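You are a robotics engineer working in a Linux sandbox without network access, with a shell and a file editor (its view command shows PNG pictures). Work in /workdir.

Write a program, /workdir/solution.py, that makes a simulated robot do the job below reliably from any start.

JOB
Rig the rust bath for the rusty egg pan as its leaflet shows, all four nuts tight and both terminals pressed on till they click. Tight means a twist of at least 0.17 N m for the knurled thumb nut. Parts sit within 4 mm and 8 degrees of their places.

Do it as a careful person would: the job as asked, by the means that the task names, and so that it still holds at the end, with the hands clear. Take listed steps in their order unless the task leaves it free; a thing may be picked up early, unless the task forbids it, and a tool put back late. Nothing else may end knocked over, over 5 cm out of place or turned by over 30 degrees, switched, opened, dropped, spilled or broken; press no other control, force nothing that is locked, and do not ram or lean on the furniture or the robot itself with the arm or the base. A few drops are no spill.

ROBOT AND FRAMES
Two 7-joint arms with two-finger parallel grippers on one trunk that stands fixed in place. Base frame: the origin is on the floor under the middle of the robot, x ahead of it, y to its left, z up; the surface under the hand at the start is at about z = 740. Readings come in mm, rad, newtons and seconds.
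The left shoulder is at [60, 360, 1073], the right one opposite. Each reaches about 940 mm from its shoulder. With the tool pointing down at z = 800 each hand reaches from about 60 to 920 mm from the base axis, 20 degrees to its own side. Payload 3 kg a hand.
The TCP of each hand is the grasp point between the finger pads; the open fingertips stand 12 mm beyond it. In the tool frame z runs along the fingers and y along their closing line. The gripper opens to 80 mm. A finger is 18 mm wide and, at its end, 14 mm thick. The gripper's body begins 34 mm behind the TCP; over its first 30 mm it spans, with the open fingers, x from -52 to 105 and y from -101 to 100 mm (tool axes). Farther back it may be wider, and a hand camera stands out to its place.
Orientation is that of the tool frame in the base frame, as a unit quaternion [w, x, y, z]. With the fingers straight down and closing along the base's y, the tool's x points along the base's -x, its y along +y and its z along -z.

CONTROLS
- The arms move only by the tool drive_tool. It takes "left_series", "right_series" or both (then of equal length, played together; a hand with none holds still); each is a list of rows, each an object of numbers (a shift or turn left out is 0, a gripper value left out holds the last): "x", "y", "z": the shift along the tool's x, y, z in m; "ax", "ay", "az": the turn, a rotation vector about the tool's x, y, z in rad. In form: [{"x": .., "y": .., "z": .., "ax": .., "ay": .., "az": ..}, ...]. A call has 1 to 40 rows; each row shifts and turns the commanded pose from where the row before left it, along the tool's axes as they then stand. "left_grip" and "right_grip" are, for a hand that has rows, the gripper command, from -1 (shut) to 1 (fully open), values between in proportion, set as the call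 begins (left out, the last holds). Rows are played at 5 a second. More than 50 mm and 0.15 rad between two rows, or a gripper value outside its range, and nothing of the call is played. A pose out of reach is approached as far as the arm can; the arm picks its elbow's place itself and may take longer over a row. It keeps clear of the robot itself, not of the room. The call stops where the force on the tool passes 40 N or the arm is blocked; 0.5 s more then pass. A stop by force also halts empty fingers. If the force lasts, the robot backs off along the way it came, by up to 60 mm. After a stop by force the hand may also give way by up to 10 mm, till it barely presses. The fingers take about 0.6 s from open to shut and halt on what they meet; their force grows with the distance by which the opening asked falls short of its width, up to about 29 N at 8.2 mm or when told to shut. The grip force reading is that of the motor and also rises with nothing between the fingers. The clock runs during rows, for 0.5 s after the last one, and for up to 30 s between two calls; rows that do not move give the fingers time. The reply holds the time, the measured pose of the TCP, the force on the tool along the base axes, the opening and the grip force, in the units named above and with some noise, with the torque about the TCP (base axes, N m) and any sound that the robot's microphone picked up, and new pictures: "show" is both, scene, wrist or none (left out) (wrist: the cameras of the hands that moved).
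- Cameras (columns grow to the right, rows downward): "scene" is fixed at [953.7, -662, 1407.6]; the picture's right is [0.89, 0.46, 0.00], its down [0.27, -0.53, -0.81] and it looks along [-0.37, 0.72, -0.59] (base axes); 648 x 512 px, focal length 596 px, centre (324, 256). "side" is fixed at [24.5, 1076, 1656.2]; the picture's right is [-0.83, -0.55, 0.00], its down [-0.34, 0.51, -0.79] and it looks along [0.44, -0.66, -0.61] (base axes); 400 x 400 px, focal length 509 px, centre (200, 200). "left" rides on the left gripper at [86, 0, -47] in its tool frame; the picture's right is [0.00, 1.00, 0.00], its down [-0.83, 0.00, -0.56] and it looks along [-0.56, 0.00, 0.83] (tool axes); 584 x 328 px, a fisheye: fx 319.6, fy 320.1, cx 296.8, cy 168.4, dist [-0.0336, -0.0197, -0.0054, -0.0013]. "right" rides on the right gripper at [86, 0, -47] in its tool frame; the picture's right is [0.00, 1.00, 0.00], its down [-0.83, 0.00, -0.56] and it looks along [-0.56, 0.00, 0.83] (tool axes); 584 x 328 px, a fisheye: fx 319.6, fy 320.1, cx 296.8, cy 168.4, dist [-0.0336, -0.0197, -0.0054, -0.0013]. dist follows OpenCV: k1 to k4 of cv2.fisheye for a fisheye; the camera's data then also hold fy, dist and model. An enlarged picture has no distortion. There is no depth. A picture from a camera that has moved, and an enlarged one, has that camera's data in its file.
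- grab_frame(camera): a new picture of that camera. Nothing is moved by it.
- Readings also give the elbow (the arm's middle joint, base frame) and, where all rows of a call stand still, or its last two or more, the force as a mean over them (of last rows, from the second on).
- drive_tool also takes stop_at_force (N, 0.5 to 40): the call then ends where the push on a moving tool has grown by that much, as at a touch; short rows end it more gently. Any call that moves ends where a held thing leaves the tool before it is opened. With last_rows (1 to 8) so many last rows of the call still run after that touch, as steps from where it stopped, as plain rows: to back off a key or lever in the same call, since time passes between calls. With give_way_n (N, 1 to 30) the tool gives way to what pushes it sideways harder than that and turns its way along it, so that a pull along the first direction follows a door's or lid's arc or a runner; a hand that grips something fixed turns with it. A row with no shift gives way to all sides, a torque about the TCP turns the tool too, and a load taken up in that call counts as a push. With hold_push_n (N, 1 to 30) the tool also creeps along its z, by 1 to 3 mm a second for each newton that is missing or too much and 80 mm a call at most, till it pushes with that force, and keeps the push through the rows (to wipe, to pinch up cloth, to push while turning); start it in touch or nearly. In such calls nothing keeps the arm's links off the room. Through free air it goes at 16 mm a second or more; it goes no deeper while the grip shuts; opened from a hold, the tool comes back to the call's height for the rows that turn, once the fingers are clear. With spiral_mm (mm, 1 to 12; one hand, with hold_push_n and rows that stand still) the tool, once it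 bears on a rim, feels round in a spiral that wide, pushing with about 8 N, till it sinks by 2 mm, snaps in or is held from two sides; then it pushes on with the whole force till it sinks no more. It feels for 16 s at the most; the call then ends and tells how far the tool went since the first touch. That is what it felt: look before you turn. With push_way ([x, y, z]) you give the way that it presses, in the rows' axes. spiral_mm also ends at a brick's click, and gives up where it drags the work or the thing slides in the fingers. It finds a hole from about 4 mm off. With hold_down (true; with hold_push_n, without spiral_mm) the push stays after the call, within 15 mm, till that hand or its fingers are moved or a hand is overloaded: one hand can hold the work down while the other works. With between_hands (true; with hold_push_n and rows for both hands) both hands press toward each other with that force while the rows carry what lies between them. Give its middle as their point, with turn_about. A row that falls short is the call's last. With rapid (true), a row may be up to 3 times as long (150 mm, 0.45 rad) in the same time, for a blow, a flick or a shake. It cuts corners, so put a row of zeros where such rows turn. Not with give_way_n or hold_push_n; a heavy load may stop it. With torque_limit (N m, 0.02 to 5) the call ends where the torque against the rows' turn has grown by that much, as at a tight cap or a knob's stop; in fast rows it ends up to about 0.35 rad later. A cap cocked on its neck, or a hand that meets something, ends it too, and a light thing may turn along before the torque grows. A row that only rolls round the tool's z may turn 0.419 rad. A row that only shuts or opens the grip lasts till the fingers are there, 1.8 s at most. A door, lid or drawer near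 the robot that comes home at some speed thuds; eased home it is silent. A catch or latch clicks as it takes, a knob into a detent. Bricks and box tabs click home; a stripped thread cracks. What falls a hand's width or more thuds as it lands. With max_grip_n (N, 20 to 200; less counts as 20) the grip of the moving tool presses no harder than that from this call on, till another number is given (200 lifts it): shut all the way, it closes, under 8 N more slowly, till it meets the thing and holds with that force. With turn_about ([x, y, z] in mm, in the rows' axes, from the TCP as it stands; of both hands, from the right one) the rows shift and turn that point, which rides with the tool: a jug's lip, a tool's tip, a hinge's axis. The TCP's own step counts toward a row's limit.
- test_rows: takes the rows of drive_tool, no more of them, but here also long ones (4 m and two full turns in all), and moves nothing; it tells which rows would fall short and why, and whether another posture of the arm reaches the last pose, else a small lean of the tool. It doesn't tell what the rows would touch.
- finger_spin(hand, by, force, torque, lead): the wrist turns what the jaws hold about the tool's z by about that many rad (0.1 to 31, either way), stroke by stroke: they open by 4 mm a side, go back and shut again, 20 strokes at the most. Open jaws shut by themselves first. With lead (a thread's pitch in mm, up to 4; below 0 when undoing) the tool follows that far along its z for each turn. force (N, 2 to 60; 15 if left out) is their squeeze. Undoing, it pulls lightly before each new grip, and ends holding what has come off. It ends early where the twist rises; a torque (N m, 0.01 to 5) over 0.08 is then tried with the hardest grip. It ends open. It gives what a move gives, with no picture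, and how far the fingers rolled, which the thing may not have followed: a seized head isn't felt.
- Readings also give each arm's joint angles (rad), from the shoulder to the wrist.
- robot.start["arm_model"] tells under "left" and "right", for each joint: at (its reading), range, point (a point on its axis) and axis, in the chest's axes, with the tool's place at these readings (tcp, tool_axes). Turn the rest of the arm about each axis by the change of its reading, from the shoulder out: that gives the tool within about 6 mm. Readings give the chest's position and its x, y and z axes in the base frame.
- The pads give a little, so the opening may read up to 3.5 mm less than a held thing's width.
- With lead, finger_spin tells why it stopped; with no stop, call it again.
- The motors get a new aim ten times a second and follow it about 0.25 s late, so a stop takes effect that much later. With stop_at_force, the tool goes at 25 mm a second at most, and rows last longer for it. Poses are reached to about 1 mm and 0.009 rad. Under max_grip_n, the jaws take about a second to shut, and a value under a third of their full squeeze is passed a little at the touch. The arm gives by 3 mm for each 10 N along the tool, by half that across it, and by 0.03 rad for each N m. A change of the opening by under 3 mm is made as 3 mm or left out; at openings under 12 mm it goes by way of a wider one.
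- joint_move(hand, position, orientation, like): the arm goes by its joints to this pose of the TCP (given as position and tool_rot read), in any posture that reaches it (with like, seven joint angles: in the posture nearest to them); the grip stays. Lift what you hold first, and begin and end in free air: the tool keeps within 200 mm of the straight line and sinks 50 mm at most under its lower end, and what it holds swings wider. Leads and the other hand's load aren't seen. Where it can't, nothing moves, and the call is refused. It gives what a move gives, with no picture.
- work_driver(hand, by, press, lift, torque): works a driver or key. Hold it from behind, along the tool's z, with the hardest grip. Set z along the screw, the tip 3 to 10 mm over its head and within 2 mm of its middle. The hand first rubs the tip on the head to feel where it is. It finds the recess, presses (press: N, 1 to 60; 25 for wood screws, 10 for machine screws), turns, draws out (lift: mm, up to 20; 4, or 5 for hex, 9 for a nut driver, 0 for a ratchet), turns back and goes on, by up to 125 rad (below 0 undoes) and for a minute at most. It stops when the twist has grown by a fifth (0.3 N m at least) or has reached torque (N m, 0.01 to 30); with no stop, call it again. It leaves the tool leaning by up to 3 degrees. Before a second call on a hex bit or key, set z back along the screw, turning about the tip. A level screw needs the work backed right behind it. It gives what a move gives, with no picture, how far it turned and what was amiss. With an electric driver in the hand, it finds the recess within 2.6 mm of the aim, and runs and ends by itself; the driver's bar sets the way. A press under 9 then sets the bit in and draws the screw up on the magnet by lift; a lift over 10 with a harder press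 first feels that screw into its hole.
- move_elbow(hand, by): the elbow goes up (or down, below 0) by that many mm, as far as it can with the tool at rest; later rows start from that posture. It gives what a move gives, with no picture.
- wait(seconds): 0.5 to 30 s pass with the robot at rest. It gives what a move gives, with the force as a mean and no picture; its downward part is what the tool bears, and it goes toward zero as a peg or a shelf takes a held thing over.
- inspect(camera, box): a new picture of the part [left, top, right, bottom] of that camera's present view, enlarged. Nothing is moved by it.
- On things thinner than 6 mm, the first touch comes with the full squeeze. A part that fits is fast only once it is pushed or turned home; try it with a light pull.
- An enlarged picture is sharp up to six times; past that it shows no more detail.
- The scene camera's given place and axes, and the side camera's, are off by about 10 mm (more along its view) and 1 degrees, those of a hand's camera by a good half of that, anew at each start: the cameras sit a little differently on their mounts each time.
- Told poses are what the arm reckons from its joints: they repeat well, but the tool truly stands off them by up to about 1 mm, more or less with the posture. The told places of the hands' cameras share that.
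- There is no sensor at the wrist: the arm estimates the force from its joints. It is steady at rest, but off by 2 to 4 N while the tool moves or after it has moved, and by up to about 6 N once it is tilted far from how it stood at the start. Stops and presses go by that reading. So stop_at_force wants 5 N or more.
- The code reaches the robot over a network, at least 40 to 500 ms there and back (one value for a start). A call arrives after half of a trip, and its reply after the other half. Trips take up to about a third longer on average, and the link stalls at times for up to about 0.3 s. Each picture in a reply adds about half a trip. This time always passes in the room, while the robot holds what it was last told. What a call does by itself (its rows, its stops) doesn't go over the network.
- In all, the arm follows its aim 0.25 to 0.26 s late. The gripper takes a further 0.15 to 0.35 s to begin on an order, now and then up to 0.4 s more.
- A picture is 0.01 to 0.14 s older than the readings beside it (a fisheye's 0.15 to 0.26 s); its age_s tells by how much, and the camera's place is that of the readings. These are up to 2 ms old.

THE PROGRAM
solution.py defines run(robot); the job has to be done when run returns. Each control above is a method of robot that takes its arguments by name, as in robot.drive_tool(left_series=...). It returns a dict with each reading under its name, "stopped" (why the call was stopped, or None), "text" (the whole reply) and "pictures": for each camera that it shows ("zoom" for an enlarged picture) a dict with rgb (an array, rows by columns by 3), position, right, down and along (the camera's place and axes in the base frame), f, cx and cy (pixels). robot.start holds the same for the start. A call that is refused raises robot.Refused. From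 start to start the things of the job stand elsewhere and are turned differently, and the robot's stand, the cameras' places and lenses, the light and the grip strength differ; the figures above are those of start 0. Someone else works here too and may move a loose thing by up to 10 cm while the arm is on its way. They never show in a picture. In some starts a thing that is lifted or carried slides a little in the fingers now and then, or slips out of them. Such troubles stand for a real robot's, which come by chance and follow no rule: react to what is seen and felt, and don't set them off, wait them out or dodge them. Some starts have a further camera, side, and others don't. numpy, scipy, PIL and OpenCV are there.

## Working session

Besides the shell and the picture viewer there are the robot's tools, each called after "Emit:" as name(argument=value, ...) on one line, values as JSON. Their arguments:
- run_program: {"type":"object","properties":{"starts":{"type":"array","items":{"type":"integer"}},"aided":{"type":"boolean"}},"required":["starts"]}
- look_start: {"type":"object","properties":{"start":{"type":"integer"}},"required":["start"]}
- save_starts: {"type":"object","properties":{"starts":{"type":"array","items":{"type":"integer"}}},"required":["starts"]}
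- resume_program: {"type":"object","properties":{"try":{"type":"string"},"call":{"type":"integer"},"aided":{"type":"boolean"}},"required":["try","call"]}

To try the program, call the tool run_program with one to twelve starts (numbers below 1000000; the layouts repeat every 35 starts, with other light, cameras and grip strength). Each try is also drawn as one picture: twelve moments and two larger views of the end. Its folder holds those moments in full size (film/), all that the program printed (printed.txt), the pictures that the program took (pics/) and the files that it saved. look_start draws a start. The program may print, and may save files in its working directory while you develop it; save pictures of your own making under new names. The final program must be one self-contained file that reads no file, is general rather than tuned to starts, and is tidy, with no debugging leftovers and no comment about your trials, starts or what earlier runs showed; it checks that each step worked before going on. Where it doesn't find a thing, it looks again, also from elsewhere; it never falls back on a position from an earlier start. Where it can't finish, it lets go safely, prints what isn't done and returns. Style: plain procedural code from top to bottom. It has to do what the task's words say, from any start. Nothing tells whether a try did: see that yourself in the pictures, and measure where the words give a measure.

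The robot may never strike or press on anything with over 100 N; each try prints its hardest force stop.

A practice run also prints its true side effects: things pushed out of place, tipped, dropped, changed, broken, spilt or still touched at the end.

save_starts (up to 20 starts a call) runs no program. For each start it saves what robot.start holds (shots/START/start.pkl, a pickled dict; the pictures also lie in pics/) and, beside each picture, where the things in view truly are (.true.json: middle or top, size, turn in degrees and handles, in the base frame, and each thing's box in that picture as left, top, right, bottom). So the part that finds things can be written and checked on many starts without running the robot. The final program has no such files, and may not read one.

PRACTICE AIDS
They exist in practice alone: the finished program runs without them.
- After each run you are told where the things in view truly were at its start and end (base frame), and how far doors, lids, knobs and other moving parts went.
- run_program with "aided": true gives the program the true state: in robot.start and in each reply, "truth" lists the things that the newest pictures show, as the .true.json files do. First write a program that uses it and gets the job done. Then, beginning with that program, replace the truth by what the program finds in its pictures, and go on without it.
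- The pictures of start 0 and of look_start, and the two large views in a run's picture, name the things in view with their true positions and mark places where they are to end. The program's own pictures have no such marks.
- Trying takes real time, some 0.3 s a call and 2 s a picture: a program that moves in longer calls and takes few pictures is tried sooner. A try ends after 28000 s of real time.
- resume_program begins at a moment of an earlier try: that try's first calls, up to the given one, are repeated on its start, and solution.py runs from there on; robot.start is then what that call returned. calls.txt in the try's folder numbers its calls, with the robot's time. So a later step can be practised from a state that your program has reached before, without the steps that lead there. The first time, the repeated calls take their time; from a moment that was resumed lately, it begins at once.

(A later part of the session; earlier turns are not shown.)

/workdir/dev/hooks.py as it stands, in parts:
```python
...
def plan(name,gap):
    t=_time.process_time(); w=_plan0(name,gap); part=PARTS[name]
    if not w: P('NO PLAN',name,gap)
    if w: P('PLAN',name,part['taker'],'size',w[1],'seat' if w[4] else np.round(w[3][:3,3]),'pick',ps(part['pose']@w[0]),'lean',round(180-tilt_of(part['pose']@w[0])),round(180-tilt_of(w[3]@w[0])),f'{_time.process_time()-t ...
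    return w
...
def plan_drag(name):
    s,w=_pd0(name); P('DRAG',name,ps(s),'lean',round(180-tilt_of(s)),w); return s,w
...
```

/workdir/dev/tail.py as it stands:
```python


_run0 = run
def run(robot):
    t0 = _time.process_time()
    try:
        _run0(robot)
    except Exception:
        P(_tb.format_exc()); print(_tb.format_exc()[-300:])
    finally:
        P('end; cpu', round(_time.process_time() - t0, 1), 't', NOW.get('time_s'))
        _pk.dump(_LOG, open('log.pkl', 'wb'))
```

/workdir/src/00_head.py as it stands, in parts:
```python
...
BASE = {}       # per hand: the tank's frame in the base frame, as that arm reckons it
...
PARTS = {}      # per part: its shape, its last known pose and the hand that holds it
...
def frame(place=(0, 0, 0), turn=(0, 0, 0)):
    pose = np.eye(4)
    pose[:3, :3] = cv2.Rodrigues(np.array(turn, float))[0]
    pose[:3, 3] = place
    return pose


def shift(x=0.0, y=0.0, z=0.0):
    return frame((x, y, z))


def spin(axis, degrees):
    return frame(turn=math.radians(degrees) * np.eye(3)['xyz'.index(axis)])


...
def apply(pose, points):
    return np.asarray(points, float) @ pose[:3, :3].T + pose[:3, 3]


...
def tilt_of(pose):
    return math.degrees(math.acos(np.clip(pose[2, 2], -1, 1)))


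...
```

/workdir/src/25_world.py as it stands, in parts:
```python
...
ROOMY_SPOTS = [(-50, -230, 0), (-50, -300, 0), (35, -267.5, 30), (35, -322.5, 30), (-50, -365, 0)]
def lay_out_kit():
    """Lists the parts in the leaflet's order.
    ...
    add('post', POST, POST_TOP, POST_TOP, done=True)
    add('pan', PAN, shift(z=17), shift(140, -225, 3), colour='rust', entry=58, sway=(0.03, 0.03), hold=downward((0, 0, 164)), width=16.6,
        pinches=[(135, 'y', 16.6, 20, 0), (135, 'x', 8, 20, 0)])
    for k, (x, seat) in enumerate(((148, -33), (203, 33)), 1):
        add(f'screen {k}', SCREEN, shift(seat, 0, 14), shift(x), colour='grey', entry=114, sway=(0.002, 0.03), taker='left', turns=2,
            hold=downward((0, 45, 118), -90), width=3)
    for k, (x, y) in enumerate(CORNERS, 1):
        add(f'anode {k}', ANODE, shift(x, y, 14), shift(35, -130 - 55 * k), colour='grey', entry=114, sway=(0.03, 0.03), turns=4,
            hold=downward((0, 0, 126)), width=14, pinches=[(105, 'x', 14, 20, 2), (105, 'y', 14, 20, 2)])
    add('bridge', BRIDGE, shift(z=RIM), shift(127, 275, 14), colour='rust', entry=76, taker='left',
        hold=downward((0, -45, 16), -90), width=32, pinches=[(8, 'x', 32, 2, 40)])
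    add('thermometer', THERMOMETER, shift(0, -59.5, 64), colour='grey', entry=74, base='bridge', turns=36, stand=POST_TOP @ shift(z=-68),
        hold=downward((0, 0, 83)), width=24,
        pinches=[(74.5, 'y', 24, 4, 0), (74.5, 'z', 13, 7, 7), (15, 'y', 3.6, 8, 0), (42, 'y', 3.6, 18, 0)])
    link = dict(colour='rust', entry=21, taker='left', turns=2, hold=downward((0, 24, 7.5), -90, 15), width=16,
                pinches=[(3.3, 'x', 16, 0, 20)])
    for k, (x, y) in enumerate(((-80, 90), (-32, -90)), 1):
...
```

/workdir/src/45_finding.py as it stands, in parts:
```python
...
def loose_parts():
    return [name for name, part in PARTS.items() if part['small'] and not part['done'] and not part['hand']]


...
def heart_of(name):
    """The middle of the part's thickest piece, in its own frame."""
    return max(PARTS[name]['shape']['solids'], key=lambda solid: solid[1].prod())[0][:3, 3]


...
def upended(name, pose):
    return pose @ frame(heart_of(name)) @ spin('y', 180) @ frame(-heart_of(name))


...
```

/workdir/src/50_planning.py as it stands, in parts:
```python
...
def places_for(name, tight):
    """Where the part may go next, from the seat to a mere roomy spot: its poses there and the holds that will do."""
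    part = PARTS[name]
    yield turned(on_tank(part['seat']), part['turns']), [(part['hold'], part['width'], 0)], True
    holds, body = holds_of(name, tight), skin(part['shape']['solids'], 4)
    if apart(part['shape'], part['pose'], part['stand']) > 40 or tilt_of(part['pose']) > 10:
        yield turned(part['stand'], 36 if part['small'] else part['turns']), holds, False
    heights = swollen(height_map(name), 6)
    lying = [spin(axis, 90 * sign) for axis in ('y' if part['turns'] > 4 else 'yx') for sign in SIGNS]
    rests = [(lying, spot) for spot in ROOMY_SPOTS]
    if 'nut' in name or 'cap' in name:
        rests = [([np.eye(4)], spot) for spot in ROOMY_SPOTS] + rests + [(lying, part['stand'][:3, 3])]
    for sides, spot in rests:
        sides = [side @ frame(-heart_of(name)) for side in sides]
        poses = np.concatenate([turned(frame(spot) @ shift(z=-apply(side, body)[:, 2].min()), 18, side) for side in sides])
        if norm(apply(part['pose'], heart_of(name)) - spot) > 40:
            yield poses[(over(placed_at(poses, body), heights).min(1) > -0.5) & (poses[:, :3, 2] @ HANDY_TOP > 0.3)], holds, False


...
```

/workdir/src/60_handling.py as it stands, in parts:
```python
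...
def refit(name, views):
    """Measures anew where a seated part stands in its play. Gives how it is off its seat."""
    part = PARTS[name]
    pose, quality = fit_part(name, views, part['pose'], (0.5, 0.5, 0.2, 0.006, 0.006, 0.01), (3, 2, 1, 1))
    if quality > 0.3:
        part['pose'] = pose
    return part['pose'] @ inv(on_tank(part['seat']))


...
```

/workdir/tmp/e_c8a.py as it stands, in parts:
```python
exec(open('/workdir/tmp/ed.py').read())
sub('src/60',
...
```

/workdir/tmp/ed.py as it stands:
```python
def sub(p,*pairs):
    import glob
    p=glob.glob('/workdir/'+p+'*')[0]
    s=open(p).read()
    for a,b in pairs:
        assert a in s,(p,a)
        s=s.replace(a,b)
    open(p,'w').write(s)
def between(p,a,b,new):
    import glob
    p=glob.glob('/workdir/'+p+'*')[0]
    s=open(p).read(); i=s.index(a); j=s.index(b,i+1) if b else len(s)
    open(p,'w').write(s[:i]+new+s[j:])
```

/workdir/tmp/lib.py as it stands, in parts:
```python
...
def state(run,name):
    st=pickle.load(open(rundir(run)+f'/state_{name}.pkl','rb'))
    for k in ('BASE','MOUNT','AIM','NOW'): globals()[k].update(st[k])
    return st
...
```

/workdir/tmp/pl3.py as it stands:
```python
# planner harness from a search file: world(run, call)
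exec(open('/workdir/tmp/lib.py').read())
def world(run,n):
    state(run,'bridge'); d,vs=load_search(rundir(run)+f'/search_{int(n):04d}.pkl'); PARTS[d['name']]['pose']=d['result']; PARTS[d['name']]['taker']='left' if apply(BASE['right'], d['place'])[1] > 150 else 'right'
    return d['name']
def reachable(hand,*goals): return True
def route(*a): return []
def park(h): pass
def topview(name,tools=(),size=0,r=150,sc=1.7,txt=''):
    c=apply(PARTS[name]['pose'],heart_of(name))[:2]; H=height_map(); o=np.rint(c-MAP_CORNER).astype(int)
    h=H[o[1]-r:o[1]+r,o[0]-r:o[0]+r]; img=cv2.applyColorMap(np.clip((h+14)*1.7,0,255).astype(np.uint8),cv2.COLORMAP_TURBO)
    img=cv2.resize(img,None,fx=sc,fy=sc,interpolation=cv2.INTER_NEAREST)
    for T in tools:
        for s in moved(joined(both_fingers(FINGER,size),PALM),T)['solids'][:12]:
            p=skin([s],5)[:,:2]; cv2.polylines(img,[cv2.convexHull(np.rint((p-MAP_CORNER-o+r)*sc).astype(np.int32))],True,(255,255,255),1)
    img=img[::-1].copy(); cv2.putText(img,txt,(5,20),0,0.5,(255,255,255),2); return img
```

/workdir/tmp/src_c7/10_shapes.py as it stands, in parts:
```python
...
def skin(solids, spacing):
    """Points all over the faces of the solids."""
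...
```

```bash
cd /workdir && cat > tmp/e_c8b.py <<'EOF'
exec(open('/workdir/tmp/ed.py').read())
sub('src/55',
("""    part['pose'] = pose
    for other in loose_parts():
        if other != name and""","""    either_way_up = name.startswith(('short link', 'long link'))
    part['pose'] = upended(name, pose) if either_way_up and tilt_of(pose) > 90 else pose
    for other in loose_parts():
        if other != name and"""))
sub('src/50',
("""    rests = [(lying, spot) for spot in ROOMY_SPOTS]
""","""    rests = [(lying, spot) for spot in ROOMY_SPOTS if part['small'] or 'anode' in name]
"""))
EOF
python3 tmp/e_c8b.py
cat > tmp/t_c8.py <<'EOF'
exec(open('/workdir/tmp/pl3.py').read())
def chain(name,n=5):
    part=PARTS[name]
    for k in range(n):
        t=time.time(); w=plan(name,False) or plan(name,True)
        if w is None:
            try: s,way=plan_drag(name); print('  drag',np.round(way),f'{time.time()-t:.0f}s'); part['pose']=frame(way)@part['pose']; continue
            except Trouble as e: print('  NONE',e); return
        print('  ',part['taker'],'size',w[1],'seat' if w[4] else (np.round(apply(w[3],heart_of(name))),np.round(w[3][:3,2],1)),'lean',round(180-tilt_of(part['pose']@w[0])),round(180-tilt_of(w[3]@w[0])),f'{time.time()-t:.0f}s',flush=True)
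        if w[4]: return
        part['pose']=w[3]
def setup(name,T,org=(460,105)):
    state('025_start46','bridge'); lay_out_kit()
    for n,p in PARTS.items():
        if n==name: break
        if not p['done']: p.update(done=True,pose=p['seat'])
    for h in BASE: BASE[h]=shift(org[0],org[1],752)
    PARTS[name]['pose']=T; PARTS[name]['taker']='left' if org[1]+T[1,3]>150 else 'right'
def rest(name,side,x,y,z=0,yaw=20):
    T=spin('z',yaw)@side@frame(-heart_of(name)); return shift(x,y,z-apply(T,skin(PARTS[name]['shape']['solids'],3))[:,2].min())@T
if __name__=='__main__':
  lay_out_kit()
  for name,side,x,y,z,yaw in [('nut 1',spin('x',180),-40,-250,0,0),('nut 1',spin('x',180),200,-150,0,0),('red cap',spin('x',180),-40,-300,0,0),('black cap',spin('x',180),-40,-300,0,30),
      ('short link 1',np.eye(4),-60,-260,0,20),('short link 1',np.eye(4),-88,280,14,8),('long link',np.eye(4),190,290,0,5),('bridge',np.eye(4),190,290,0,5),
      ('anode 1',spin('x',90),-40,-260,0,10),('anode 1',spin('x',90),90,-260,0,180),('anode 1',spin('x',90),-40,-260,0,170)]:
    T=rest(name,side,x,y,z,yaw); setup(name,T); print(name,x,y,z,yaw); chain(name)
EOF
time python3 tmp/t_c8.py
```

```text
nut 1 -40 -250 0 0
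   right size 25.6 (array([ 140., -335.,   85.]), array([-0.8, -0.6,  0. ])) lean 30 60 2s
   right size 25.6 (array([ 140., -335.,   82.]), array([0., 0., 1.])) lean 30 60 6s
   right size 25.5 seat lean 0 0 0s
nut 1 200 -150 0 0
   right size 25.6 (array([ 140., -335.,   85.]), array([-0.5, -0.9,  0. ])) lean 20 70 2s
   right size 25.6 (array([ 140., -335.,   82.]), array([0., 0., 1.])) lean 30 60 5s
   right size 25.5 seat lean 0 0 0s
red cap -40 -300 0 0
   right size 19 (array([  35., -268.,   39.]), array([ 0.5, -0.9,  0. ])) lean 50 40 3s
   right size 19 (array([ 140., -335.,   82.]), array([0., 0., 1.])) lean 30 60 3s
   right size 19 seat lean 0 0 0s
black cap -40 -300 0 30
   right size 16.4 (array([  35., -322.,   43.]), array([ 0.6, -0.8,  0. ])) lean 30 60 1s
   right size 16.4 (array([ 140., -335.,   83.]), array([0., 0., 1.])) lean 40 50 1s
   right size 16.4 seat lean 0 0 0s
short link 1 -60 -260 0 20
   left size 16 (array([-80., 275.,  16.]), array([0., 0., 1.])) lean 0 0 0s
   left size 16 seat lean 15 15 0s
short link 1 -88 280 14 8
   left size 16 seat lean 15 15 0s
long link 190 290 0 5
   left size 16 (array([ 16., 275.,  16.]), array([0., 0., 1.])) lean 0 0 0s
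   left size 16 seat lean 15 15 0s
bridge 190 290 0 5
   left size 32 (array([127., 275.,  20.]), array([0., 0., 1.])) lean 10 10 0s
   left size 32 seat lean 0 0 0s
anode 1 -40 -260 0 10
  drag [-60.   0.   0.] 10s
   right size 14 (array([ -50., -230.,    7.]), array([-0.8, -0.6,  0. ])) lean 0 0 1s
   right size 14 (array([ -50., -300.,    7.]), array([-0.6, -0.8,  0. ])) lean 0 0 1s
   right size 14 (array([ -50., -230.,    7.]), array([-0.8, -0.6,  0. ])) lean 0 0 1s
   right size 14 (array([ -50., -300.,    7.]), array([-0.8, -0.6,  0. ])) lean 0 0 1s
anode 1 90 -260 0 180
  NONE the right hand cannot get at the anode 1
anode 1 -40 -260 0 170
   right size 14 (array([ -50., -300.,    7.]), array([-0.5, -0.9,  0. ])) lean 17 17 2s
   right size 14 (array([ -50., -230.,    7.]), array([-0.6, -0.8,  0. ])) lean 10 10 0s
   right size 14 (array([ -50., -300.,    7.]), array([-0.6, -0.8,  0. ])) lean 0 0 1s
   right size 14 (array([ -50., -230.,    7.]), array([-0.8, -0.6,  0. ])) lean 0 0 0s
   right size 14 (array([ -50., -300.,    7.]), array([-0.6, -0.8,  0. ])) lean 0 0 0s
real	0m43.860s
user	0m42.910s
sys	0m0.611s
```

```bash
cd /workdir && cat > tmp/t_c8b.py <<'EOF'
__name__='x'
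exec(open('/workdir/tmp/t_c8.py').read())
lay_out_kit()
for name in ('anode 1','anode 4'):
 for org in ((380,20),(460,105),(550,190)):
  for pin in ([(105, 'x', 14, 20, 2), (105, 'y', 14, 20, 2)],[(118, 'x', 14, 10, 5), (118, 'y', 14, 10, 5)]):
    T=rest(name,spin('x',90),-50,-230,0,-30); setup(name,T,org); PARTS[name]['pinches']=pin; print(name,org,pin[0],np.round(T[:3,2],1))
    for tight in (False,True):
        w=plan(name,tight); part=PARTS[name]
        if w: print('  ',tight,part['taker'],'size',w[1],'seat' if w[4] else (np.round(apply(w[3],heart_of(name))),np.round(w[3][:3,2],1)),'lean',round(180-tilt_of(part['pose']@w[0])),round(180-tilt_of(w[3]@w[0])),flush=True)
EOF
time python3 tmp/t_c8b.py
```

```text
anode 1 (380, 20) (105, 'x', 14, 20, 2) [-0.5 -0.9  0. ]
   False right size 14 (array([ -50., -300.,    7.]), array([-0.8, -0.6,  0. ])) lean 10 10
   True right size 14 (array([  35., -185.,   66.]), array([0., 0., 1.])) lean 31 59
anode 1 (380, 20) (118, 'x', 14, 10, 5) [-0.5 -0.9  0. ]
   False right size 14 (array([  35., -185.,   66.]), array([0., 0., 1.])) lean 40 50
   True right size 14 (array([  35., -185.,   66.]), array([0., 0., 1.])) lean 30 60
anode 1 (460, 105) (105, 'x', 14, 20, 2) [-0.5 -0.9  0. ]
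   False right size 14 (array([ -50., -300.,    7.]), array([-0.6, -0.8,  0. ])) lean 10 10
   True right size 14 (array([  35., -185.,   66.]), array([0., 0., 1.])) lean 40 50
anode 1 (460, 105) (118, 'x', 14, 10, 5) [-0.5 -0.9  0. ]
   False right size 14 (array([  35., -185.,   66.]), array([0., 0., 1.])) lean 40 50
   True right size 14 (array([  35., -185.,   66.]), array([0., 0., 1.])) lean 23 67
anode 1 (550, 190) (105, 'x', 14, 20, 2) [-0.5 -0.9  0. ]
   False right size 14 (array([ -50., -300.,    7.]), array([-0.5, -0.9,  0. ])) lean 10 10
   True left size 14 (array([  35., -185.,   66.]), array([0., 0., 1.])) lean 48 42
anode 1 (550, 190) (118, 'x', 14, 10, 5) [-0.5 -0.9  0. ]
   False left size 14 (array([  35., -185.,   66.]), array([0., 0., 1.])) lean 50 40
   True left size 14 (array([  35., -185.,   66.]), array([0., 0., 1.])) lean 49 41
anode 4 (380, 20) (105, 'x', 14, 20, 2) [-0.5 -0.9  0. ]
   False right size 14 (array([  35., -350.,   66.]), array([0., 0., 1.])) lean 20 70
   True right size 14 (array([  35., -350.,   66.]), array([0., 0., 1.])) lean 19 71
anode 4 (380, 20) (118, 'x', 14, 10, 5) [-0.5 -0.9  0. ]
   False right size 14 (array([  35., -350.,   66.]), array([0., 0., 1.])) lean 10 80
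   True right size 14 (array([  35., -350.,   66.]), array([0., 0., 1.])) lean 26 64
anode 4 (460, 105) (105, 'x', 14, 20, 2) [-0.5 -0.9  0. ]
   False right size 14 (array([  35., -350.,   66.]), array([0., 0., 1.])) lean 20 70
   True right size 14 (array([  35., -350.,   66.]), array([0., 0., 1.])) lean 19 71
anode 4 (460, 105) (118, 'x', 14, 10, 5) [-0.5 -0.9  0. ]
   False right size 14 (array([  35., -350.,   66.]), array([0., 0., 1.])) lean 10 80
   True right size 14 (array([  35., -350.,   66.]), array([0., 0., 1.])) lean 20 70
anode 4 (550, 190) (105, 'x', 14, 20, 2) [-0.5 -0.9  0. ]
   False right size 14 (array([  35., -350.,   66.]), array([0., 0., 1.])) lean 30 60
   True right size 14 (array([  35., -350.,   66.]), array([0., 0., 1.])) lean 33 57
anode 4 (550, 190) (118, 'x', 14, 10, 5) [-0.5 -0.9  0. ]
   False right size 14 (array([  35., -350.,   66.]), array([0., 0., 1.])) lean 30 60
   True right size 14 (array([  35., -350.,   66.]), array([0., 0., 1.])) lean 30 60
real	0m18.559s
user	0m18.113s
sys	0m0.526s
```

```bash
cd /workdir && python3 - <<'EOF'
exec(open('/workdir/tmp/ed.py').read())
sub('src/25',("pinches=[(105, 'x', 14, 20, 2), (105, 'y', 14, 20, 2)]","pinches=[(118, 'x', 14, 10, 5), (118, 'y', 14, 10, 5)]"))
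EOF
./build.py dev ovq=0.3 ovs=0 && python3 -m pyflakes solution.py 2>/dev/null | head
```

```text
(no output)
```

Emit:
run_program(starts=[47,48,49,50,51,52,53,54,55,56,57,58])

```text
start 47: the program ran to its end; ended at 1903 s after 767 calls; force stops 0; side effects: none; picture: runs/026_start47/film.png
truly, at the start (base frame, mm): plastic screen middle [658.0, 155.0, 814.0], turned -90.0 degrees; plastic screen middle [713.0, 155.0, 814.0], turned -90.0 degrees; steel anode middle [545.0, -30.0, 825.0], turned -90.0 degrees; steel anode middle [545.0, -85.0, 825.0], turned -90.0 degrees; steel anode middle [545.0, -140.0, 825.0], turned -90.0 degrees; steel anode middle [545.0, -195.0, 825.0], turned -90.0 degrees; rusty egg pan middle [650.0, -70.0, 840.0], turned -90.0 degrees; wooden bridge middle [637.0, 430.0, 772.0], turned -90.0 degrees; short copper link middle [430.0, 430.0, 767.0], turned -90.0 degrees; short copper link middle [478.0, 430.0, 767.0], turned -90.0 degrees; long copper link middle [526.0, 430.0, 767.0], turned -90.0 degrees; copper terminal link middle [574.0, 430.0, 775.0], turned -90.0 degrees; stem thermometer middle [691.0, -141.0, 764.0], turned 110.0 degrees; knurled thumb nut middle [382.0, -112.0, 752.0], turned 0.0 degrees; knurled thumb nut middle [500.0, -242.0, 760.0], turned -6.0 degrees; knurled thumb nut middle [505.0, -6.0, 760.0], turned -80.0 degrees
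truly, at the end (base frame, mm): plastic screen middle [477.0, 154.0, 828.0], turned -90.0 degrees; plastic screen middle [543.0, 156.0, 828.0], turned -90.0 degrees; steel anode middle [568.0, 245.0, 839.0], turned -95.0 degrees; steel anode middle [452.0, 245.0, 839.0], turned -95.0 degrees; steel anode middle [568.0, 65.0, 839.0], turned -95.0 degrees; steel anode middle [452.0, 65.0, 839.0], turned -95.0 degrees; rusty egg pan middle [511.0, 155.0, 854.0], turned -90.0 degrees; wooden bridge middle [510.0, 155.0, 878.0], turned -90.0 degrees; short copper link middle [509.0, 245.0, 899.0], turned 1.0 degrees; short copper link middle [510.0, 66.0, 899.0], turned 0.0 degrees; long copper link middle [569.0, 156.0, 902.0], turned -90.0 degrees; copper terminal link middle [452.0, 154.0, 910.0], turned -90.0 degrees; stem thermometer middle [510.0, 97.0, 856.0], turned -134.0 degrees; knurled thumb nut middle [452.0, 65.0, 912.0], turned 175.0 degrees; knurled thumb nut middle [452.0, 245.0, 912.0], turned -31.0 degrees; knurled thumb nut middle [568.0, 245.0, 912.0], turned 97.0 degrees
Trying again: the right arm does not get to where it is wanted.
The rust bath is rigged.

start 48: the program ran to its end; ended at 1673 s after 707 calls; force stops 0; side effects: none; picture: runs/026_start48/film.png
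truly, at the start (base frame, mm): plastic screen middle [662.0, 5.0, 814.0], turned -90.0 degrees; plastic screen middle [717.0, 5.0, 814.0], turned -90.0 degrees; steel anode middle [545.0, -180.0, 825.0], turned -90.0 degrees; steel anode middle [545.0, -235.0, 825.0], turned -90.0 degrees; steel anode middle [545.0, -290.0, 825.0], turned -90.0 degrees; steel anode middle [545.0, -345.0, 825.0], turned -90.0 degrees; rusty egg pan middle [650.0, -220.0, 840.0], turned -90.0 degrees; wooden bridge middle [637.0, 280.0, 772.0], turned -90.0 degrees; short copper link middle [430.0, 280.0, 767.0], turned -90.0 degrees; short copper link middle [478.0, 280.0, 767.0], turned -90.0 degrees; long copper link middle [526.0, 280.0, 767.0], turned -90.0 degrees; copper terminal link middle [574.0, 280.0, 775.0], turned -90.0 degrees; stem thermometer middle [617.0, -290.0, 764.0], turned -5.0 degrees; knurled thumb nut middle [609.0, -150.0, 760.0], turned -65.0 degrees; knurled thumb nut middle [615.0, -373.0, 760.0], turned -96.0 degrees; knurled thumb nut middle [478.0, -290.0, 760.0], turned -111.0 degrees
truly, at the end (base frame, mm): plastic screen middle [477.0, 6.0, 828.0], turned -90.0 degrees; plastic screen middle [543.0, 5.0, 828.0], turned -90.0 degrees; steel anode middle [568.0, 95.0, 839.0], turned -95.0 degrees; steel anode middle [452.0, 95.0, 839.0], turned -95.0 degrees; steel anode middle [568.0, -85.0, 839.0], turned -94.0 degrees; steel anode middle [452.0, -85.0, 839.0], turned -94.0 degrees; rusty egg pan middle [511.0, 5.0, 854.0], turned -90.0 degrees; wooden bridge middle [511.0, 4.0, 878.0], turned -90.0 degrees; short copper link middle [511.0, 94.0, 899.0], turned 0.0 degrees; short copper link middle [509.0, -85.0, 899.0], turned 0.0 degrees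; long copper link middle [569.0, 6.0, 902.0], turned -90.0 degrees; copper terminal link middle [452.0, 5.0, 910.0], turned -90.0 degrees; stem thermometer middle [511.0, -54.0, 856.0], turned 148.0 degrees; knurled thumb nut middle [568.0, 95.0, 912.0], turned 128.0 degrees; knurled thumb nut middle [568.0, -85.0, 912.0], turned 111.0 degrees; knurled thumb nut middle [452.0, 95.0, 912.0], turned -118.0 degrees
Trying again: the nut 2 is no longer where it was.
The rust bath is rigged.

start 49: the program ran to its end; ended at 1700 s after 690 calls; force stops 0; side effects: none; picture: runs/026_start49/film.png
truly, at the start (base frame, mm): plastic screen middle [608.0, 55.0, 814.0], turned -90.0 degrees; plastic screen middle [663.0, 55.0, 814.0], turned -90.0 degrees; steel anode middle [495.0, -130.0, 825.0], turned -90.0 degrees; steel anode middle [495.0, -185.0, 825.0], turned -90.0 degrees; steel anode middle [495.0, -240.0, 825.0], turned -90.0 degrees; steel anode middle [495.0, -295.0, 825.0], turned -90.0 degrees; rusty egg pan middle [600.0, -170.0, 840.0], turned -90.0 degrees; wooden bridge middle [587.0, 330.0, 772.0], turned -90.0 degrees; short copper link middle [380.0, 330.0, 767.0], turned -90.0 degrees; short copper link middle [428.0, 330.0, 767.0], turned -90.0 degrees; long copper link middle [476.0, 330.0, 767.0], turned -90.0 degrees; copper terminal link middle [524.0, 330.0, 775.0], turned -90.0 degrees; stem thermometer middle [647.0, -173.0, 764.0], turned 175.0 degrees; knurled thumb nut middle [537.0, -120.0, 760.0], turned 75.0 degrees; knurled thumb nut middle [388.0, -147.0, 760.0], turned -109.0 degrees; knurled thumb nut middle [557.0, -284.0, 760.0], turned 75.0 degrees
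truly, at the end (base frame, mm): plastic screen middle [427.0, 55.0, 828.0], turned -90.0 degrees; plastic screen middle [494.0, 55.0, 828.0], turned -90.0 degrees; steel anode middle [518.0, 145.0, 839.0], turned -95.0 degrees; steel anode middle [402.0, 145.0, 839.0], turned -95.0 degrees; steel anode middle [518.0, -35.0, 839.0], turned -94.0 degrees; steel anode middle [402.0, -35.0, 839.0], turned -94.0 degrees; rusty egg pan middle [461.0, 55.0, 854.0], turned -90.0 degrees; wooden bridge middle [460.0, 54.0, 878.0], turned -90.0 degrees; short copper link middle [460.0, 145.0, 899.0], turned 0.0 degrees; short copper link middle [460.0, -36.0, 899.0], turned 0.0 degrees; long copper link middle [518.0, 56.0, 902.0], turned -90.0 degrees; copper terminal link middle [403.0, 56.0, 910.0], turned -90.0 degrees; stem thermometer middle [460.0, -6.0, 856.0], turned -82.0 degrees; knurled thumb nut middle [402.0, -35.0, 912.0], turned -72.0 degrees; knurled thumb nut middle [518.0, -35.0, 912.0], turned -125.0 degrees; knurled thumb nut middle [518.0, 145.0, 912.0], turned -49.0 degrees
The rust bath is rigged.

start 50: the program ran to its end; ended at 806 s after 491 calls; force stops 0; side effects: none; picture: runs/026_start50/film.png
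truly, at the start (base frame, mm): plastic screen middle [608.0, 155.0, 814.0], turned -90.0 degrees; plastic screen middle [663.0, 155.0, 814.0], turned -90.0 degrees; steel anode middle [495.0, -30.0, 825.0], turned -90.0 degrees; steel anode middle [495.0, -85.0, 825.0], turned -90.0 degrees; steel anode middle [495.0, -140.0, 825.0], turned -90.0 degrees; steel anode middle [495.0, -195.0, 825.0], turned -90.0 degrees; rusty egg pan middle [600.0, -70.0, 840.0], turned -90.0 degrees; wooden bridge middle [587.0, 430.0, 772.0], turned -90.0 degrees; short copper link middle [380.0, 430.0, 767.0], turned -90.0 degrees; short copper link middle [428.0, 430.0, 767.0], turned -90.0 degrees; long copper link middle [476.0, 430.0, 767.0], turned -90.0 degrees; copper terminal link middle [524.0, 430.0, 775.0], turned -90.0 degrees; stem thermometer middle [640.0, -251.0, 764.0], turned 90.0 degrees; knurled thumb nut middle [354.0, -242.0, 760.0], turned 81.0 degrees; knurled thumb nut middle [675.0, -16.0, 760.0], turned 47.0 degrees; knurled thumb nut middle [529.0, -240.0, 760.0], turned -146.0 degrees
truly, at the end (base frame, mm): plastic screen middle [427.0, 154.0, 828.0], turned -90.0 degrees; plastic screen middle [493.0, 156.0, 828.0], turned -90.0 degrees; steel anode middle [518.0, 245.0, 839.0], turned -90.0 degrees; steel anode middle [402.0, 245.0, 839.0], turned -90.0 degrees; steel anode middle [518.0, 65.0, 839.0], turned -90.0 degrees; steel anode middle [402.0, 65.0, 839.0], turned -90.0 degrees; rusty egg pan middle [460.0, 155.0, 854.0], turned -90.0 degrees; wooden bridge middle [460.0, 154.0, 878.0], turned -90.0 degrees; short copper link middle [380.0, 430.0, 767.0], turned -90.0 degrees; short copper link middle [428.0, 430.0, 767.0], turned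 -90.0 degrees; long copper link middle [476.0, 430.0, 767.0], turned -90.0 degrees; copper terminal link middle [524.0, 430.0, 775.0], turned -90.0 degrees; stem thermometer middle [435.0, -52.0, 764.0], turned -50.0 degrees; knurled thumb nut middle [354.0, -242.0, 760.0], turned 81.0 degrees; knurled thumb nut middle [675.0, -16.0, 760.0], turned 47.0 degrees; knurled thumb nut middle [529.0, -240.0, 760.0], turned -146.0 degrees
Trying again: the anode 1 slipped out of the fingers.
Trying again: the thermometer is no longer where it was.
Trying again: the right hand was stopped on its way.
Trying again: the right hand was stopped on its way.
Trying again: the right hand was stopped on its way.
Trying again: the right hand was stopped on its way.
Stopping: the thermometer could not be fitted.
Not done: thermometer, short link 1, short link 2, long link, terminal link, nut 1, nut 2, nut 3, nut 4, black cap, red cap

start 51: the program ran to its end; ended at 1784 s after 632 calls; force stops 1, the hardest at 40 N; side effects: none; picture: runs/026_start51/film.png
truly, at the start (base frame, mm): plastic screen middle [658.0, 105.0, 814.0], turned -90.0 degrees; plastic screen middle [713.0, 105.0, 814.0], turned -90.0 degrees; steel anode middle [545.0, -80.0, 825.0], turned -90.0 degrees; steel anode middle [545.0, -135.0, 825.0], turned -90.0 degrees; steel anode middle [545.0, -190.0, 825.0], turned -90.0 degrees; steel anode middle [545.0, -245.0, 825.0], turned -90.0 degrees; rusty egg pan middle [650.0, -120.0, 840.0], turned -90.0 degrees; wooden bridge middle [637.0, 380.0, 772.0], turned -90.0 degrees; short copper link middle [430.0, 380.0, 767.0], turned -90.0 degrees; short copper link middle [478.0, 380.0, 767.0], turned -90.0 degrees; long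 copper link middle [526.0, 380.0, 767.0], turned -90.0 degrees; copper terminal link middle [574.0, 380.0, 775.0], turned -90.0 degrees; stem thermometer middle [418.0, -245.0, 764.0], turned 169.0 degrees; knurled thumb nut middle [384.0, -12.0, 751.0], turned 0.0 degrees; knurled thumb nut middle [422.0, -311.0, 760.0], turned -114.0 degrees; knurled thumb nut middle [574.0, -288.0, 760.0], turned 87.0 degrees
truly, at the end (base frame, mm): plastic screen middle [478.0, 106.0, 828.0], turned -90.0 degrees; plastic screen middle [542.0, 106.0, 828.0], turned -90.0 degrees; steel anode middle [568.0, 195.0, 839.0], turned -94.0 degrees; steel anode middle [452.0, 195.0, 839.0], turned -95.0 degrees; steel anode middle [568.0, 15.0, 839.0], turned -95.0 degrees; steel anode middle [452.0, 15.0, 839.0], turned -95.0 degrees; rusty egg pan middle [511.0, 105.0, 854.0], turned -90.0 degrees; wooden bridge middle [510.0, 104.0, 878.0], turned -90.0 degrees; short copper link middle [511.0, 195.0, 899.0], turned 0.0 degrees; short copper link middle [510.0, 16.0, 899.0], turned 0.0 degrees; long copper link middle [569.0, 106.0, 902.0], turned -90.0 degrees; copper terminal link middle [452.0, 106.0, 910.0], turned -90.0 degrees; stem thermometer middle [511.0, 45.0, 856.0], turned -145.0 degrees; knurled thumb nut middle [568.0, 15.0, 912.0], turned 48.0 degrees; knurled thumb nut middle [452.0, 195.0, 912.0], turned -148.0 degrees; knurled thumb nut middle [568.0, 195.0, 912.0], turned 31.0 degrees
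The rust bath is rigged.

start 52: the program ran to its end; ended at 1792 s after 693 calls; force stops 0; side effects: none; picture: runs/026_start52/film.png
truly, at the start (base frame, mm): plastic screen middle [708.0, 55.0, 814.0], turned -90.0 degrees; plastic screen middle [763.0, 55.0, 814.0], turned -90.0 degrees; steel anode middle [595.0, -130.0, 825.0], turned -90.0 degrees; steel anode middle [595.0, -185.0, 825.0], turned -90.0 degrees; steel anode middle [595.0, -240.0, 825.0], turned -90.0 degrees; steel anode middle [595.0, -295.0, 825.0], turned -90.0 degrees; rusty egg pan middle [700.0, -170.0, 840.0], turned -90.0 degrees; wooden bridge middle [687.0, 330.0, 772.0], turned -90.0 degrees; short copper link middle [480.0, 330.0, 767.0], turned -90.0 degrees; short copper link middle [528.0, 330.0, 767.0], turned -90.0 degrees; long copper link middle [576.0, 330.0, 767.0], turned -90.0 degrees; copper terminal link middle [624.0, 330.0, 775.0], turned -90.0 degrees; stem thermometer middle [523.0, -270.0, 764.0], turned 75.0 degrees; knurled thumb nut middle [661.0, -160.0, 760.0], turned 156.0 degrees; knurled thumb nut middle [535.0, -166.0, 760.0], turned -105.0 degrees; knurled thumb nut middle [430.0, -65.0, 752.0], turned -9.0 degrees
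truly, at the end (base frame, mm): plastic screen middle [527.0, 56.0, 828.0], turned -90.0 degrees; plastic screen middle [593.0, 56.0, 828.0], turned -90.0 degrees; steel anode middle [618.0, 145.0, 839.0], turned -95.0 degrees; steel anode middle [502.0, 145.0, 839.0], turned -93.0 degrees; steel anode middle [618.0, -35.0, 839.0], turned -94.0 degrees; steel anode middle [502.0, -35.0, 839.0], turned -93.0 degrees; rusty egg pan middle [561.0, 55.0, 854.0], turned -90.0 degrees; wooden bridge middle [560.0, 55.0, 878.0], turned -90.0 degrees; short copper link middle [562.0, 144.0, 899.0], turned 0.0 degrees; short copper link middle [559.0, -35.0, 899.0], turned 0.0 degrees; long copper link middle [619.0, 56.0, 902.0], turned -90.0 degrees; copper terminal link middle [503.0, 54.0, 910.0], turned -90.0 degrees; stem thermometer middle [560.0, -5.0, 856.0], turned -25.0 degrees; knurled thumb nut middle [618.0, 145.0, 912.0], turned 152.0 degrees; knurled thumb nut middle [618.0, -35.0, 912.0], turned -96.0 degrees; knurled thumb nut middle [502.0, -35.0, 912.0], turned -126.0 degrees
Trying again: the right arm does not get to where it is wanted.
The rust bath is rigged.

start 53: the program ran to its end; ended at 1945 s after 770 calls; force stops 0; side effects: none; picture: runs/026_start53/film.png
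truly, at the start (base frame, mm): plastic screen middle [608.0, 55.0, 814.0], turned -90.0 degrees; plastic screen middle [663.0, 55.0, 814.0], turned -90.0 degrees; steel anode middle [495.0, -130.0, 825.0], turned -90.0 degrees; steel anode middle [495.0, -185.0, 825.0], turned -90.0 degrees; steel anode middle [495.0, -240.0, 825.0], turned -90.0 degrees; steel anode middle [495.0, -295.0, 825.0], turned -90.0 degrees; rusty egg pan middle [600.0, -170.0, 840.0], turned -90.0 degrees; wooden bridge middle [587.0, 330.0, 772.0], turned -90.0 degrees; short copper link middle [380.0, 330.0, 767.0], turned -90.0 degrees; short copper link middle [428.0, 330.0, 767.0], turned -90.0 degrees; long copper link middle [476.0, 330.0, 767.0], turned -90.0 degrees; copper terminal link middle [524.0, 330.0, 775.0], turned -90.0 degrees; stem thermometer middle [683.0, -293.0, 764.0], turned -14.0 degrees; knurled thumb nut middle [543.0, -184.0, 760.0], turned 101.0 degrees; knurled thumb nut middle [447.0, -295.0, 760.0], turned -65.0 degrees; knurled thumb nut middle [557.0, -379.0, 752.0], turned 4.0 degrees
truly, at the end (base frame, mm): plastic screen middle [427.0, 55.0, 828.0], turned -90.0 degrees; plastic screen middle [493.0, 56.0, 828.0], turned -90.0 degrees; steel anode middle [518.0, 145.0, 839.0], turned -95.0 degrees; steel anode middle [402.0, 145.0, 839.0], turned -95.0 degrees; steel anode middle [518.0, -35.0, 839.0], turned -95.0 degrees; steel anode middle [402.0, -35.0, 839.0], turned -93.0 degrees; rusty egg pan middle [461.0, 55.0, 854.0], turned -90.0 degrees; wooden bridge middle [460.0, 55.0, 878.0], turned -90.0 degrees; short copper link middle [461.0, 145.0, 899.0], turned 0.0 degrees; short copper link middle [461.0, -35.0, 899.0], turned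 -1.0 degrees; long copper link middle [519.0, 56.0, 902.0], turned -90.0 degrees; copper terminal link middle [403.0, 56.0, 910.0], turned -90.0 degrees; stem thermometer middle [460.0, -4.0, 856.0], turned -85.0 degrees; knurled thumb nut middle [518.0, -35.0, 912.0], turned 129.0 degrees; knurled thumb nut middle [518.0, 145.0, 912.0], turned -61.0 degrees; knurled thumb nut middle [402.0, -35.0, 912.0], turned -39.0 degrees
Trying again: the anode 1 slipped out of the fingers.
Trying again: the thermometer slipped out of the fingers.
Trying again: the right hand was stopped on its way.
The rust bath is rigged.

start 54: the program ran to its end; ended at 489 s after 391 calls; force stops 0; side effects: none; picture: runs/026_start54/film.png
truly, at the start (base frame, mm): plastic screen middle [508.0, 55.0, 814.0], turned -90.0 degrees; plastic screen middle [563.0, 55.0, 814.0], turned -90.0 degrees; steel anode middle [395.0, -130.0, 825.0], turned -90.0 degrees; steel anode middle [395.0, -185.0, 825.0], turned -90.0 degrees; steel anode middle [395.0, -240.0, 825.0], turned -90.0 degrees; steel anode middle [395.0, -295.0, 825.0], turned -90.0 degrees; rusty egg pan middle [500.0, -170.0, 840.0], turned -90.0 degrees; wooden bridge middle [487.0, 330.0, 772.0], turned -90.0 degrees; short copper link middle [280.0, 330.0, 767.0], turned -90.0 degrees; short copper link middle [328.0, 330.0, 767.0], turned -90.0 degrees; long copper link middle [376.0, 330.0, 767.0], turned -90.0 degrees; copper terminal link middle [424.0, 330.0, 775.0], turned -90.0 degrees; stem thermometer middle [444.0, -128.0, 764.0], turned 1.0 degrees; knurled thumb nut middle [437.0, -267.0, 760.0], turned -115.0 degrees; knurled thumb nut middle [585.0, -98.0, 760.0], turned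 -92.0 degrees; knurled thumb nut middle [362.0, -312.0, 760.0], turned -85.0 degrees
truly, at the end (base frame, mm): plastic screen middle [327.0, 54.0, 828.0], turned -90.0 degrees; plastic screen middle [393.0, 55.0, 828.0], turned -90.0 degrees; steel anode middle [417.0, 145.0, 839.0], turned -90.0 degrees; steel anode middle [301.0, 145.0, 839.0], turned -90.0 degrees; steel anode middle [418.0, -35.0, 839.0], turned -90.0 degrees; steel anode middle [301.0, -35.0, 839.0], turned -90.0 degrees; rusty egg pan middle [360.0, 55.0, 854.0], turned -90.0 degrees; wooden bridge middle [361.0, 55.0, 878.0], turned -90.0 degrees; short copper link middle [280.0, 330.0, 767.0], turned -90.0 degrees; short copper link middle [328.0, 330.0, 767.0], turned -90.0 degrees; long copper link middle [376.0, 330.0, 767.0], turned -90.0 degrees; copper terminal link middle [424.0, 330.0, 775.0], turned -90.0 degrees; stem thermometer middle [326.0, -145.0, 764.0], turned -30.0 degrees; knurled thumb nut middle [437.0, -267.0, 760.0], turned -115.0 degrees; knurled thumb nut middle [585.0, -98.0, 760.0], turned -92.0 degrees; knurled thumb nut middle [362.0, -312.0, 760.0], turned -85.0 degrees
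Trying again: the right arm does not get to where it is wanted.
Trying again: the right arm does not get to where it is wanted.
Trying again: the right arm does not get to where it is wanted.
Trying again: the right arm does not get to where it is wanted.
Stopping: the thermometer could not be fitted.
The hands are not all clear: the right arm does not get to where it is wanted.
Not done: thermometer, short link 1, short link 2, long link, terminal link, nut 1, nut 2, nut 3, nut 4, black cap, red cap

start 55: the program ran to its end; ended at 2319 s after 1030 calls; force stops 0; side effects: none; picture: runs/026_start55/film.png
truly, at the start (base frame, mm): plastic screen middle [608.0, 55.0, 814.0], turned -90.0 degrees; plastic screen middle [663.0, 55.0, 814.0], turned -90.0 degrees; steel anode middle [495.0, -130.0, 825.0], turned -90.0 degrees; steel anode middle [495.0, -185.0, 825.0], turned -90.0 degrees; steel anode middle [495.0, -240.0, 825.0], turned -90.0 degrees; steel anode middle [495.0, -295.0, 825.0], turned -90.0 degrees; rusty egg pan middle [600.0, -170.0, 840.0], turned -90.0 degrees; wooden bridge middle [587.0, 330.0, 772.0], turned -90.0 degrees; short copper link middle [380.0, 330.0, 767.0], turned -90.0 degrees; short copper link middle [428.0, 330.0, 767.0], turned -90.0 degrees; long copper link middle [476.0, 330.0, 767.0], turned -90.0 degrees; copper terminal link middle [524.0, 330.0, 775.0], turned -90.0 degrees; stem thermometer middle [683.0, -320.0, 764.0], turned 18.0 degrees; knurled thumb nut middle [346.0, -59.0, 760.0], turned 12.0 degrees; knurled thumb nut middle [534.0, -244.0, 760.0], turned -130.0 degrees; knurled thumb nut middle [592.0, -253.0, 760.0], turned 17.0 degrees
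truly, at the end (base frame, mm): plastic screen middle [427.0, 54.0, 828.0], turned -90.0 degrees; plastic screen middle [493.0, 54.0, 828.0], turned -90.0 degrees; steel anode middle [518.0, 145.0, 839.0], turned -94.0 degrees; steel anode middle [402.0, 145.0, 839.0], turned -93.0 degrees; steel anode middle [518.0, -35.0, 839.0], turned -95.0 degrees; steel anode middle [402.0, -35.0, 839.0], turned -93.0 degrees; rusty egg pan middle [460.0, 55.0, 854.0], turned -90.0 degrees; wooden bridge middle [461.0, 54.0, 878.0], turned -90.0 degrees; short copper link middle [461.0, 145.0, 899.0], turned 0.0 degrees; short copper link middle [462.0, -36.0, 899.0], turned 0.0 degrees; long copper link middle [518.0, 56.0, 902.0], turned -90.0 degrees; copper terminal link middle [403.0, 56.0, 910.0], turned -90.0 degrees; stem thermometer middle [462.0, -4.0, 856.0], turned -15.0 degrees; knurled thumb nut middle [402.0, -35.0, 912.0], turned 132.0 degrees; knurled thumb nut middle [402.0, 145.0, 912.0], turned -110.0 degrees; knurled thumb nut middle [518.0, 145.0, 912.0], turned -11.0 degrees
Trying again: the right hand was stopped on its way.
Trying again: the black cap was not found.
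Trying again: the black cap was not found.
Trying again: the black cap was not found.
Trying again: the black cap was not found.
Stopping: the black cap could not be fitted.
Not done: black cap, red cap

start 56: the program ran to its end; ended at 1557 s after 626 calls; force stops 0; side effects: none; picture: runs/026_start56/film.png
truly, at the start (base frame, mm): plastic screen middle [658.0, 105.0, 814.0], turned -90.0 degrees; plastic screen middle [713.0, 105.0, 814.0], turned -90.0 degrees; steel anode middle [545.0, -80.0, 825.0], turned -90.0 degrees; steel anode middle [545.0, -135.0, 825.0], turned -90.0 degrees; steel anode middle [545.0, -190.0, 825.0], turned -90.0 degrees; steel anode middle [545.0, -245.0, 825.0], turned -90.0 degrees; rusty egg pan middle [650.0, -120.0, 840.0], turned -90.0 degrees; wooden bridge middle [637.0, 380.0, 772.0], turned -90.0 degrees; short copper link middle [430.0, 380.0, 767.0], turned -90.0 degrees; short copper link middle [478.0, 380.0, 767.0], turned -90.0 degrees; long copper link middle [526.0, 380.0, 767.0], turned -90.0 degrees; copper terminal link middle [574.0, 380.0, 775.0], turned -90.0 degrees; stem thermometer middle [612.0, -239.0, 764.0], turned 29.0 degrees; knurled thumb nut middle [476.0, -201.0, 760.0], turned -110.0 degrees; knurled thumb nut middle [713.0, -72.0, 760.0], turned -23.0 degrees; knurled thumb nut middle [592.0, -179.0, 760.0], turned 109.0 degrees
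truly, at the end (base frame, mm): plastic screen middle [478.0, 106.0, 828.0], turned -90.0 degrees; plastic screen middle [542.0, 104.0, 828.0], turned -90.0 degrees; steel anode middle [568.0, 195.0, 839.0], turned -95.0 degrees; steel anode middle [452.0, 195.0, 839.0], turned -95.0 degrees; steel anode middle [568.0, 15.0, 839.0], turned -95.0 degrees; steel anode middle [452.0, 15.0, 839.0], turned -94.0 degrees; rusty egg pan middle [511.0, 105.0, 854.0], turned -90.0 degrees; wooden bridge middle [511.0, 105.0, 878.0], turned -90.0 degrees; short copper link middle [511.0, 195.0, 899.0], turned 0.0 degrees; short copper link middle [509.0, 15.0, 899.0], turned -1.0 degrees; long copper link middle [569.0, 105.0, 902.0], turned -90.0 degrees; copper terminal link middle [453.0, 106.0, 910.0], turned -90.0 degrees; stem thermometer middle [512.0, 46.0, 856.0], turned 165.0 degrees; knurled thumb nut middle [452.0, 195.0, 912.0], turned -110.0 degrees; knurled thumb nut middle [568.0, 15.0, 912.0], turned -36.0 degrees; knurled thumb nut middle [568.0, 195.0, 912.0], turned 153.0 degrees
The rust bath is rigged.

start 57: the program ran to its end; ended at 2377 s after 1028 calls; force stops 0; side effects: none; picture: runs/026_start57/film.png
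truly, at the start (base frame, mm): plastic screen middle [658.0, 155.0, 814.0], turned -90.0 degrees; plastic screen middle [713.0, 155.0, 814.0], turned -90.0 degrees; steel anode middle [545.0, -30.0, 825.0], turned -90.0 degrees; steel anode middle [545.0, -85.0, 825.0], turned -90.0 degrees; steel anode middle [545.0, -140.0, 825.0], turned -90.0 degrees; steel anode middle [545.0, -195.0, 825.0], turned -90.0 degrees; rusty egg pan middle [650.0, -70.0, 840.0], turned -90.0 degrees; wooden bridge middle [637.0, 430.0, 772.0], turned -90.0 degrees; short copper link middle [430.0, 430.0, 767.0], turned -90.0 degrees; short copper link middle [478.0, 430.0, 767.0], turned -90.0 degrees; long copper link middle [526.0, 430.0, 767.0], turned -90.0 degrees; copper terminal link middle [574.0, 430.0, 775.0], turned -90.0 degrees; stem thermometer middle [505.0, -39.0, 764.0], turned -17.0 degrees; knurled thumb nut middle [690.0, -180.0, 760.0], turned 37.0 degrees; knurled thumb nut middle [504.0, -262.0, 760.0], turned 136.0 degrees; knurled thumb nut middle [617.0, -247.0, 760.0], turned 15.0 degrees
truly, at the end (base frame, mm): plastic screen middle [478.0, 155.0, 828.0], turned -90.0 degrees; plastic screen middle [543.0, 154.0, 828.0], turned -90.0 degrees; steel anode middle [568.0, 245.0, 839.0], turned -95.0 degrees; steel anode middle [452.0, 245.0, 839.0], turned -95.0 degrees; steel anode middle [568.0, 65.0, 839.0], turned -94.0 degrees; steel anode middle [452.0, 65.0, 839.0], turned -93.0 degrees; rusty egg pan middle [510.0, 155.0, 854.0], turned -90.0 degrees; wooden bridge middle [512.0, 155.0, 878.0], turned -90.0 degrees; short copper link middle [510.0, 245.0, 899.0], turned 1.0 degrees; short copper link middle [511.0, 66.0, 899.0], turned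 0.0 degrees; long copper link middle [569.0, 156.0, 902.0], turned -90.0 degrees; copper terminal link middle [453.0, 155.0, 910.0], turned -90.0 degrees; stem thermometer middle [513.0, 97.0, 856.0], turned 155.0 degrees; knurled thumb nut middle [568.0, 245.0, 912.0], turned 100.0 degrees; knurled thumb nut middle [452.0, 245.0, 912.0], turned 88.0 degrees; knurled thumb nut middle [452.0, 65.0, 912.0], turned -22.0 degrees
Trying again: the anode 1 slipped out of the fingers.
Trying again: the thermometer was not found.
The rust bath is rigged.

start 58: the program ran to its end; ended at 2156 s after 867 calls; force stops 0; side effects: none; picture: runs/026_start58/film.png
truly, at the start (base frame, mm): plastic screen middle [658.0, 105.0, 814.0], turned -90.0 degrees; plastic screen middle [713.0, 105.0, 814.0], turned -90.0 degrees; steel anode middle [545.0, -80.0, 825.0], turned -90.0 degrees; steel anode middle [545.0, -135.0, 825.0], turned -90.0 degrees; steel anode middle [545.0, -190.0, 825.0], turned -90.0 degrees; steel anode middle [545.0, -245.0, 825.0], turned -90.0 degrees; rusty egg pan middle [650.0, -120.0, 840.0], turned -90.0 degrees; wooden bridge middle [637.0, 380.0, 772.0], turned -90.0 degrees; short copper link middle [430.0, 380.0, 767.0], turned -90.0 degrees; short copper link middle [478.0, 380.0, 767.0], turned -90.0 degrees; long copper link middle [526.0, 380.0, 767.0], turned -90.0 degrees; copper terminal link middle [574.0, 380.0, 775.0], turned -90.0 degrees; stem thermometer middle [713.0, -70.0, 764.0], turned 151.0 degrees; knurled thumb nut middle [381.0, -247.0, 752.0], turned -87.0 degrees; knurled thumb nut middle [458.0, -310.0, 760.0], turned -120.0 degrees; knurled thumb nut middle [679.0, -278.0, 760.0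], turned -127.0 degrees
truly, at the end (base frame, mm): plastic screen middle [478.0, 105.0, 828.0], turned -90.0 degrees; plastic screen middle [543.0, 105.0, 828.0], turned -90.0 degrees; steel anode middle [568.0, 195.0, 839.0], turned -93.0 degrees; steel anode middle [452.0, 195.0, 839.0], turned -95.0 degrees; steel anode middle [568.0, 15.0, 839.0], turned -94.0 degrees; steel anode middle [452.0, 15.0, 839.0], turned -93.0 degrees; rusty egg pan middle [511.0, 105.0, 854.0], turned -90.0 degrees; wooden bridge middle [511.0, 104.0, 878.0], turned -90.0 degrees; short copper link middle [511.0, 196.0, 899.0], turned 0.0 degrees; short copper link middle [510.0, 14.0, 899.0], turned 0.0 degrees; long copper link middle [568.0, 106.0, 902.0], turned -90.0 degrees; copper terminal link middle [453.0, 105.0, 910.0], turned -90.0 degrees; stem thermometer middle [511.0, 45.0, 856.0], turned 145.0 degrees; knurled thumb nut middle [452.0, 15.0, 912.0], turned -169.0 degrees; knurled thumb nut middle [568.0, 195.0, 912.0], turned -126.0 degrees; knurled thumb nut middle [452.0, 195.0, 912.0], turned -78.0 degrees
Trying again: the thermometer does not sit fast on its seat.
The rust bath is rigged.
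```

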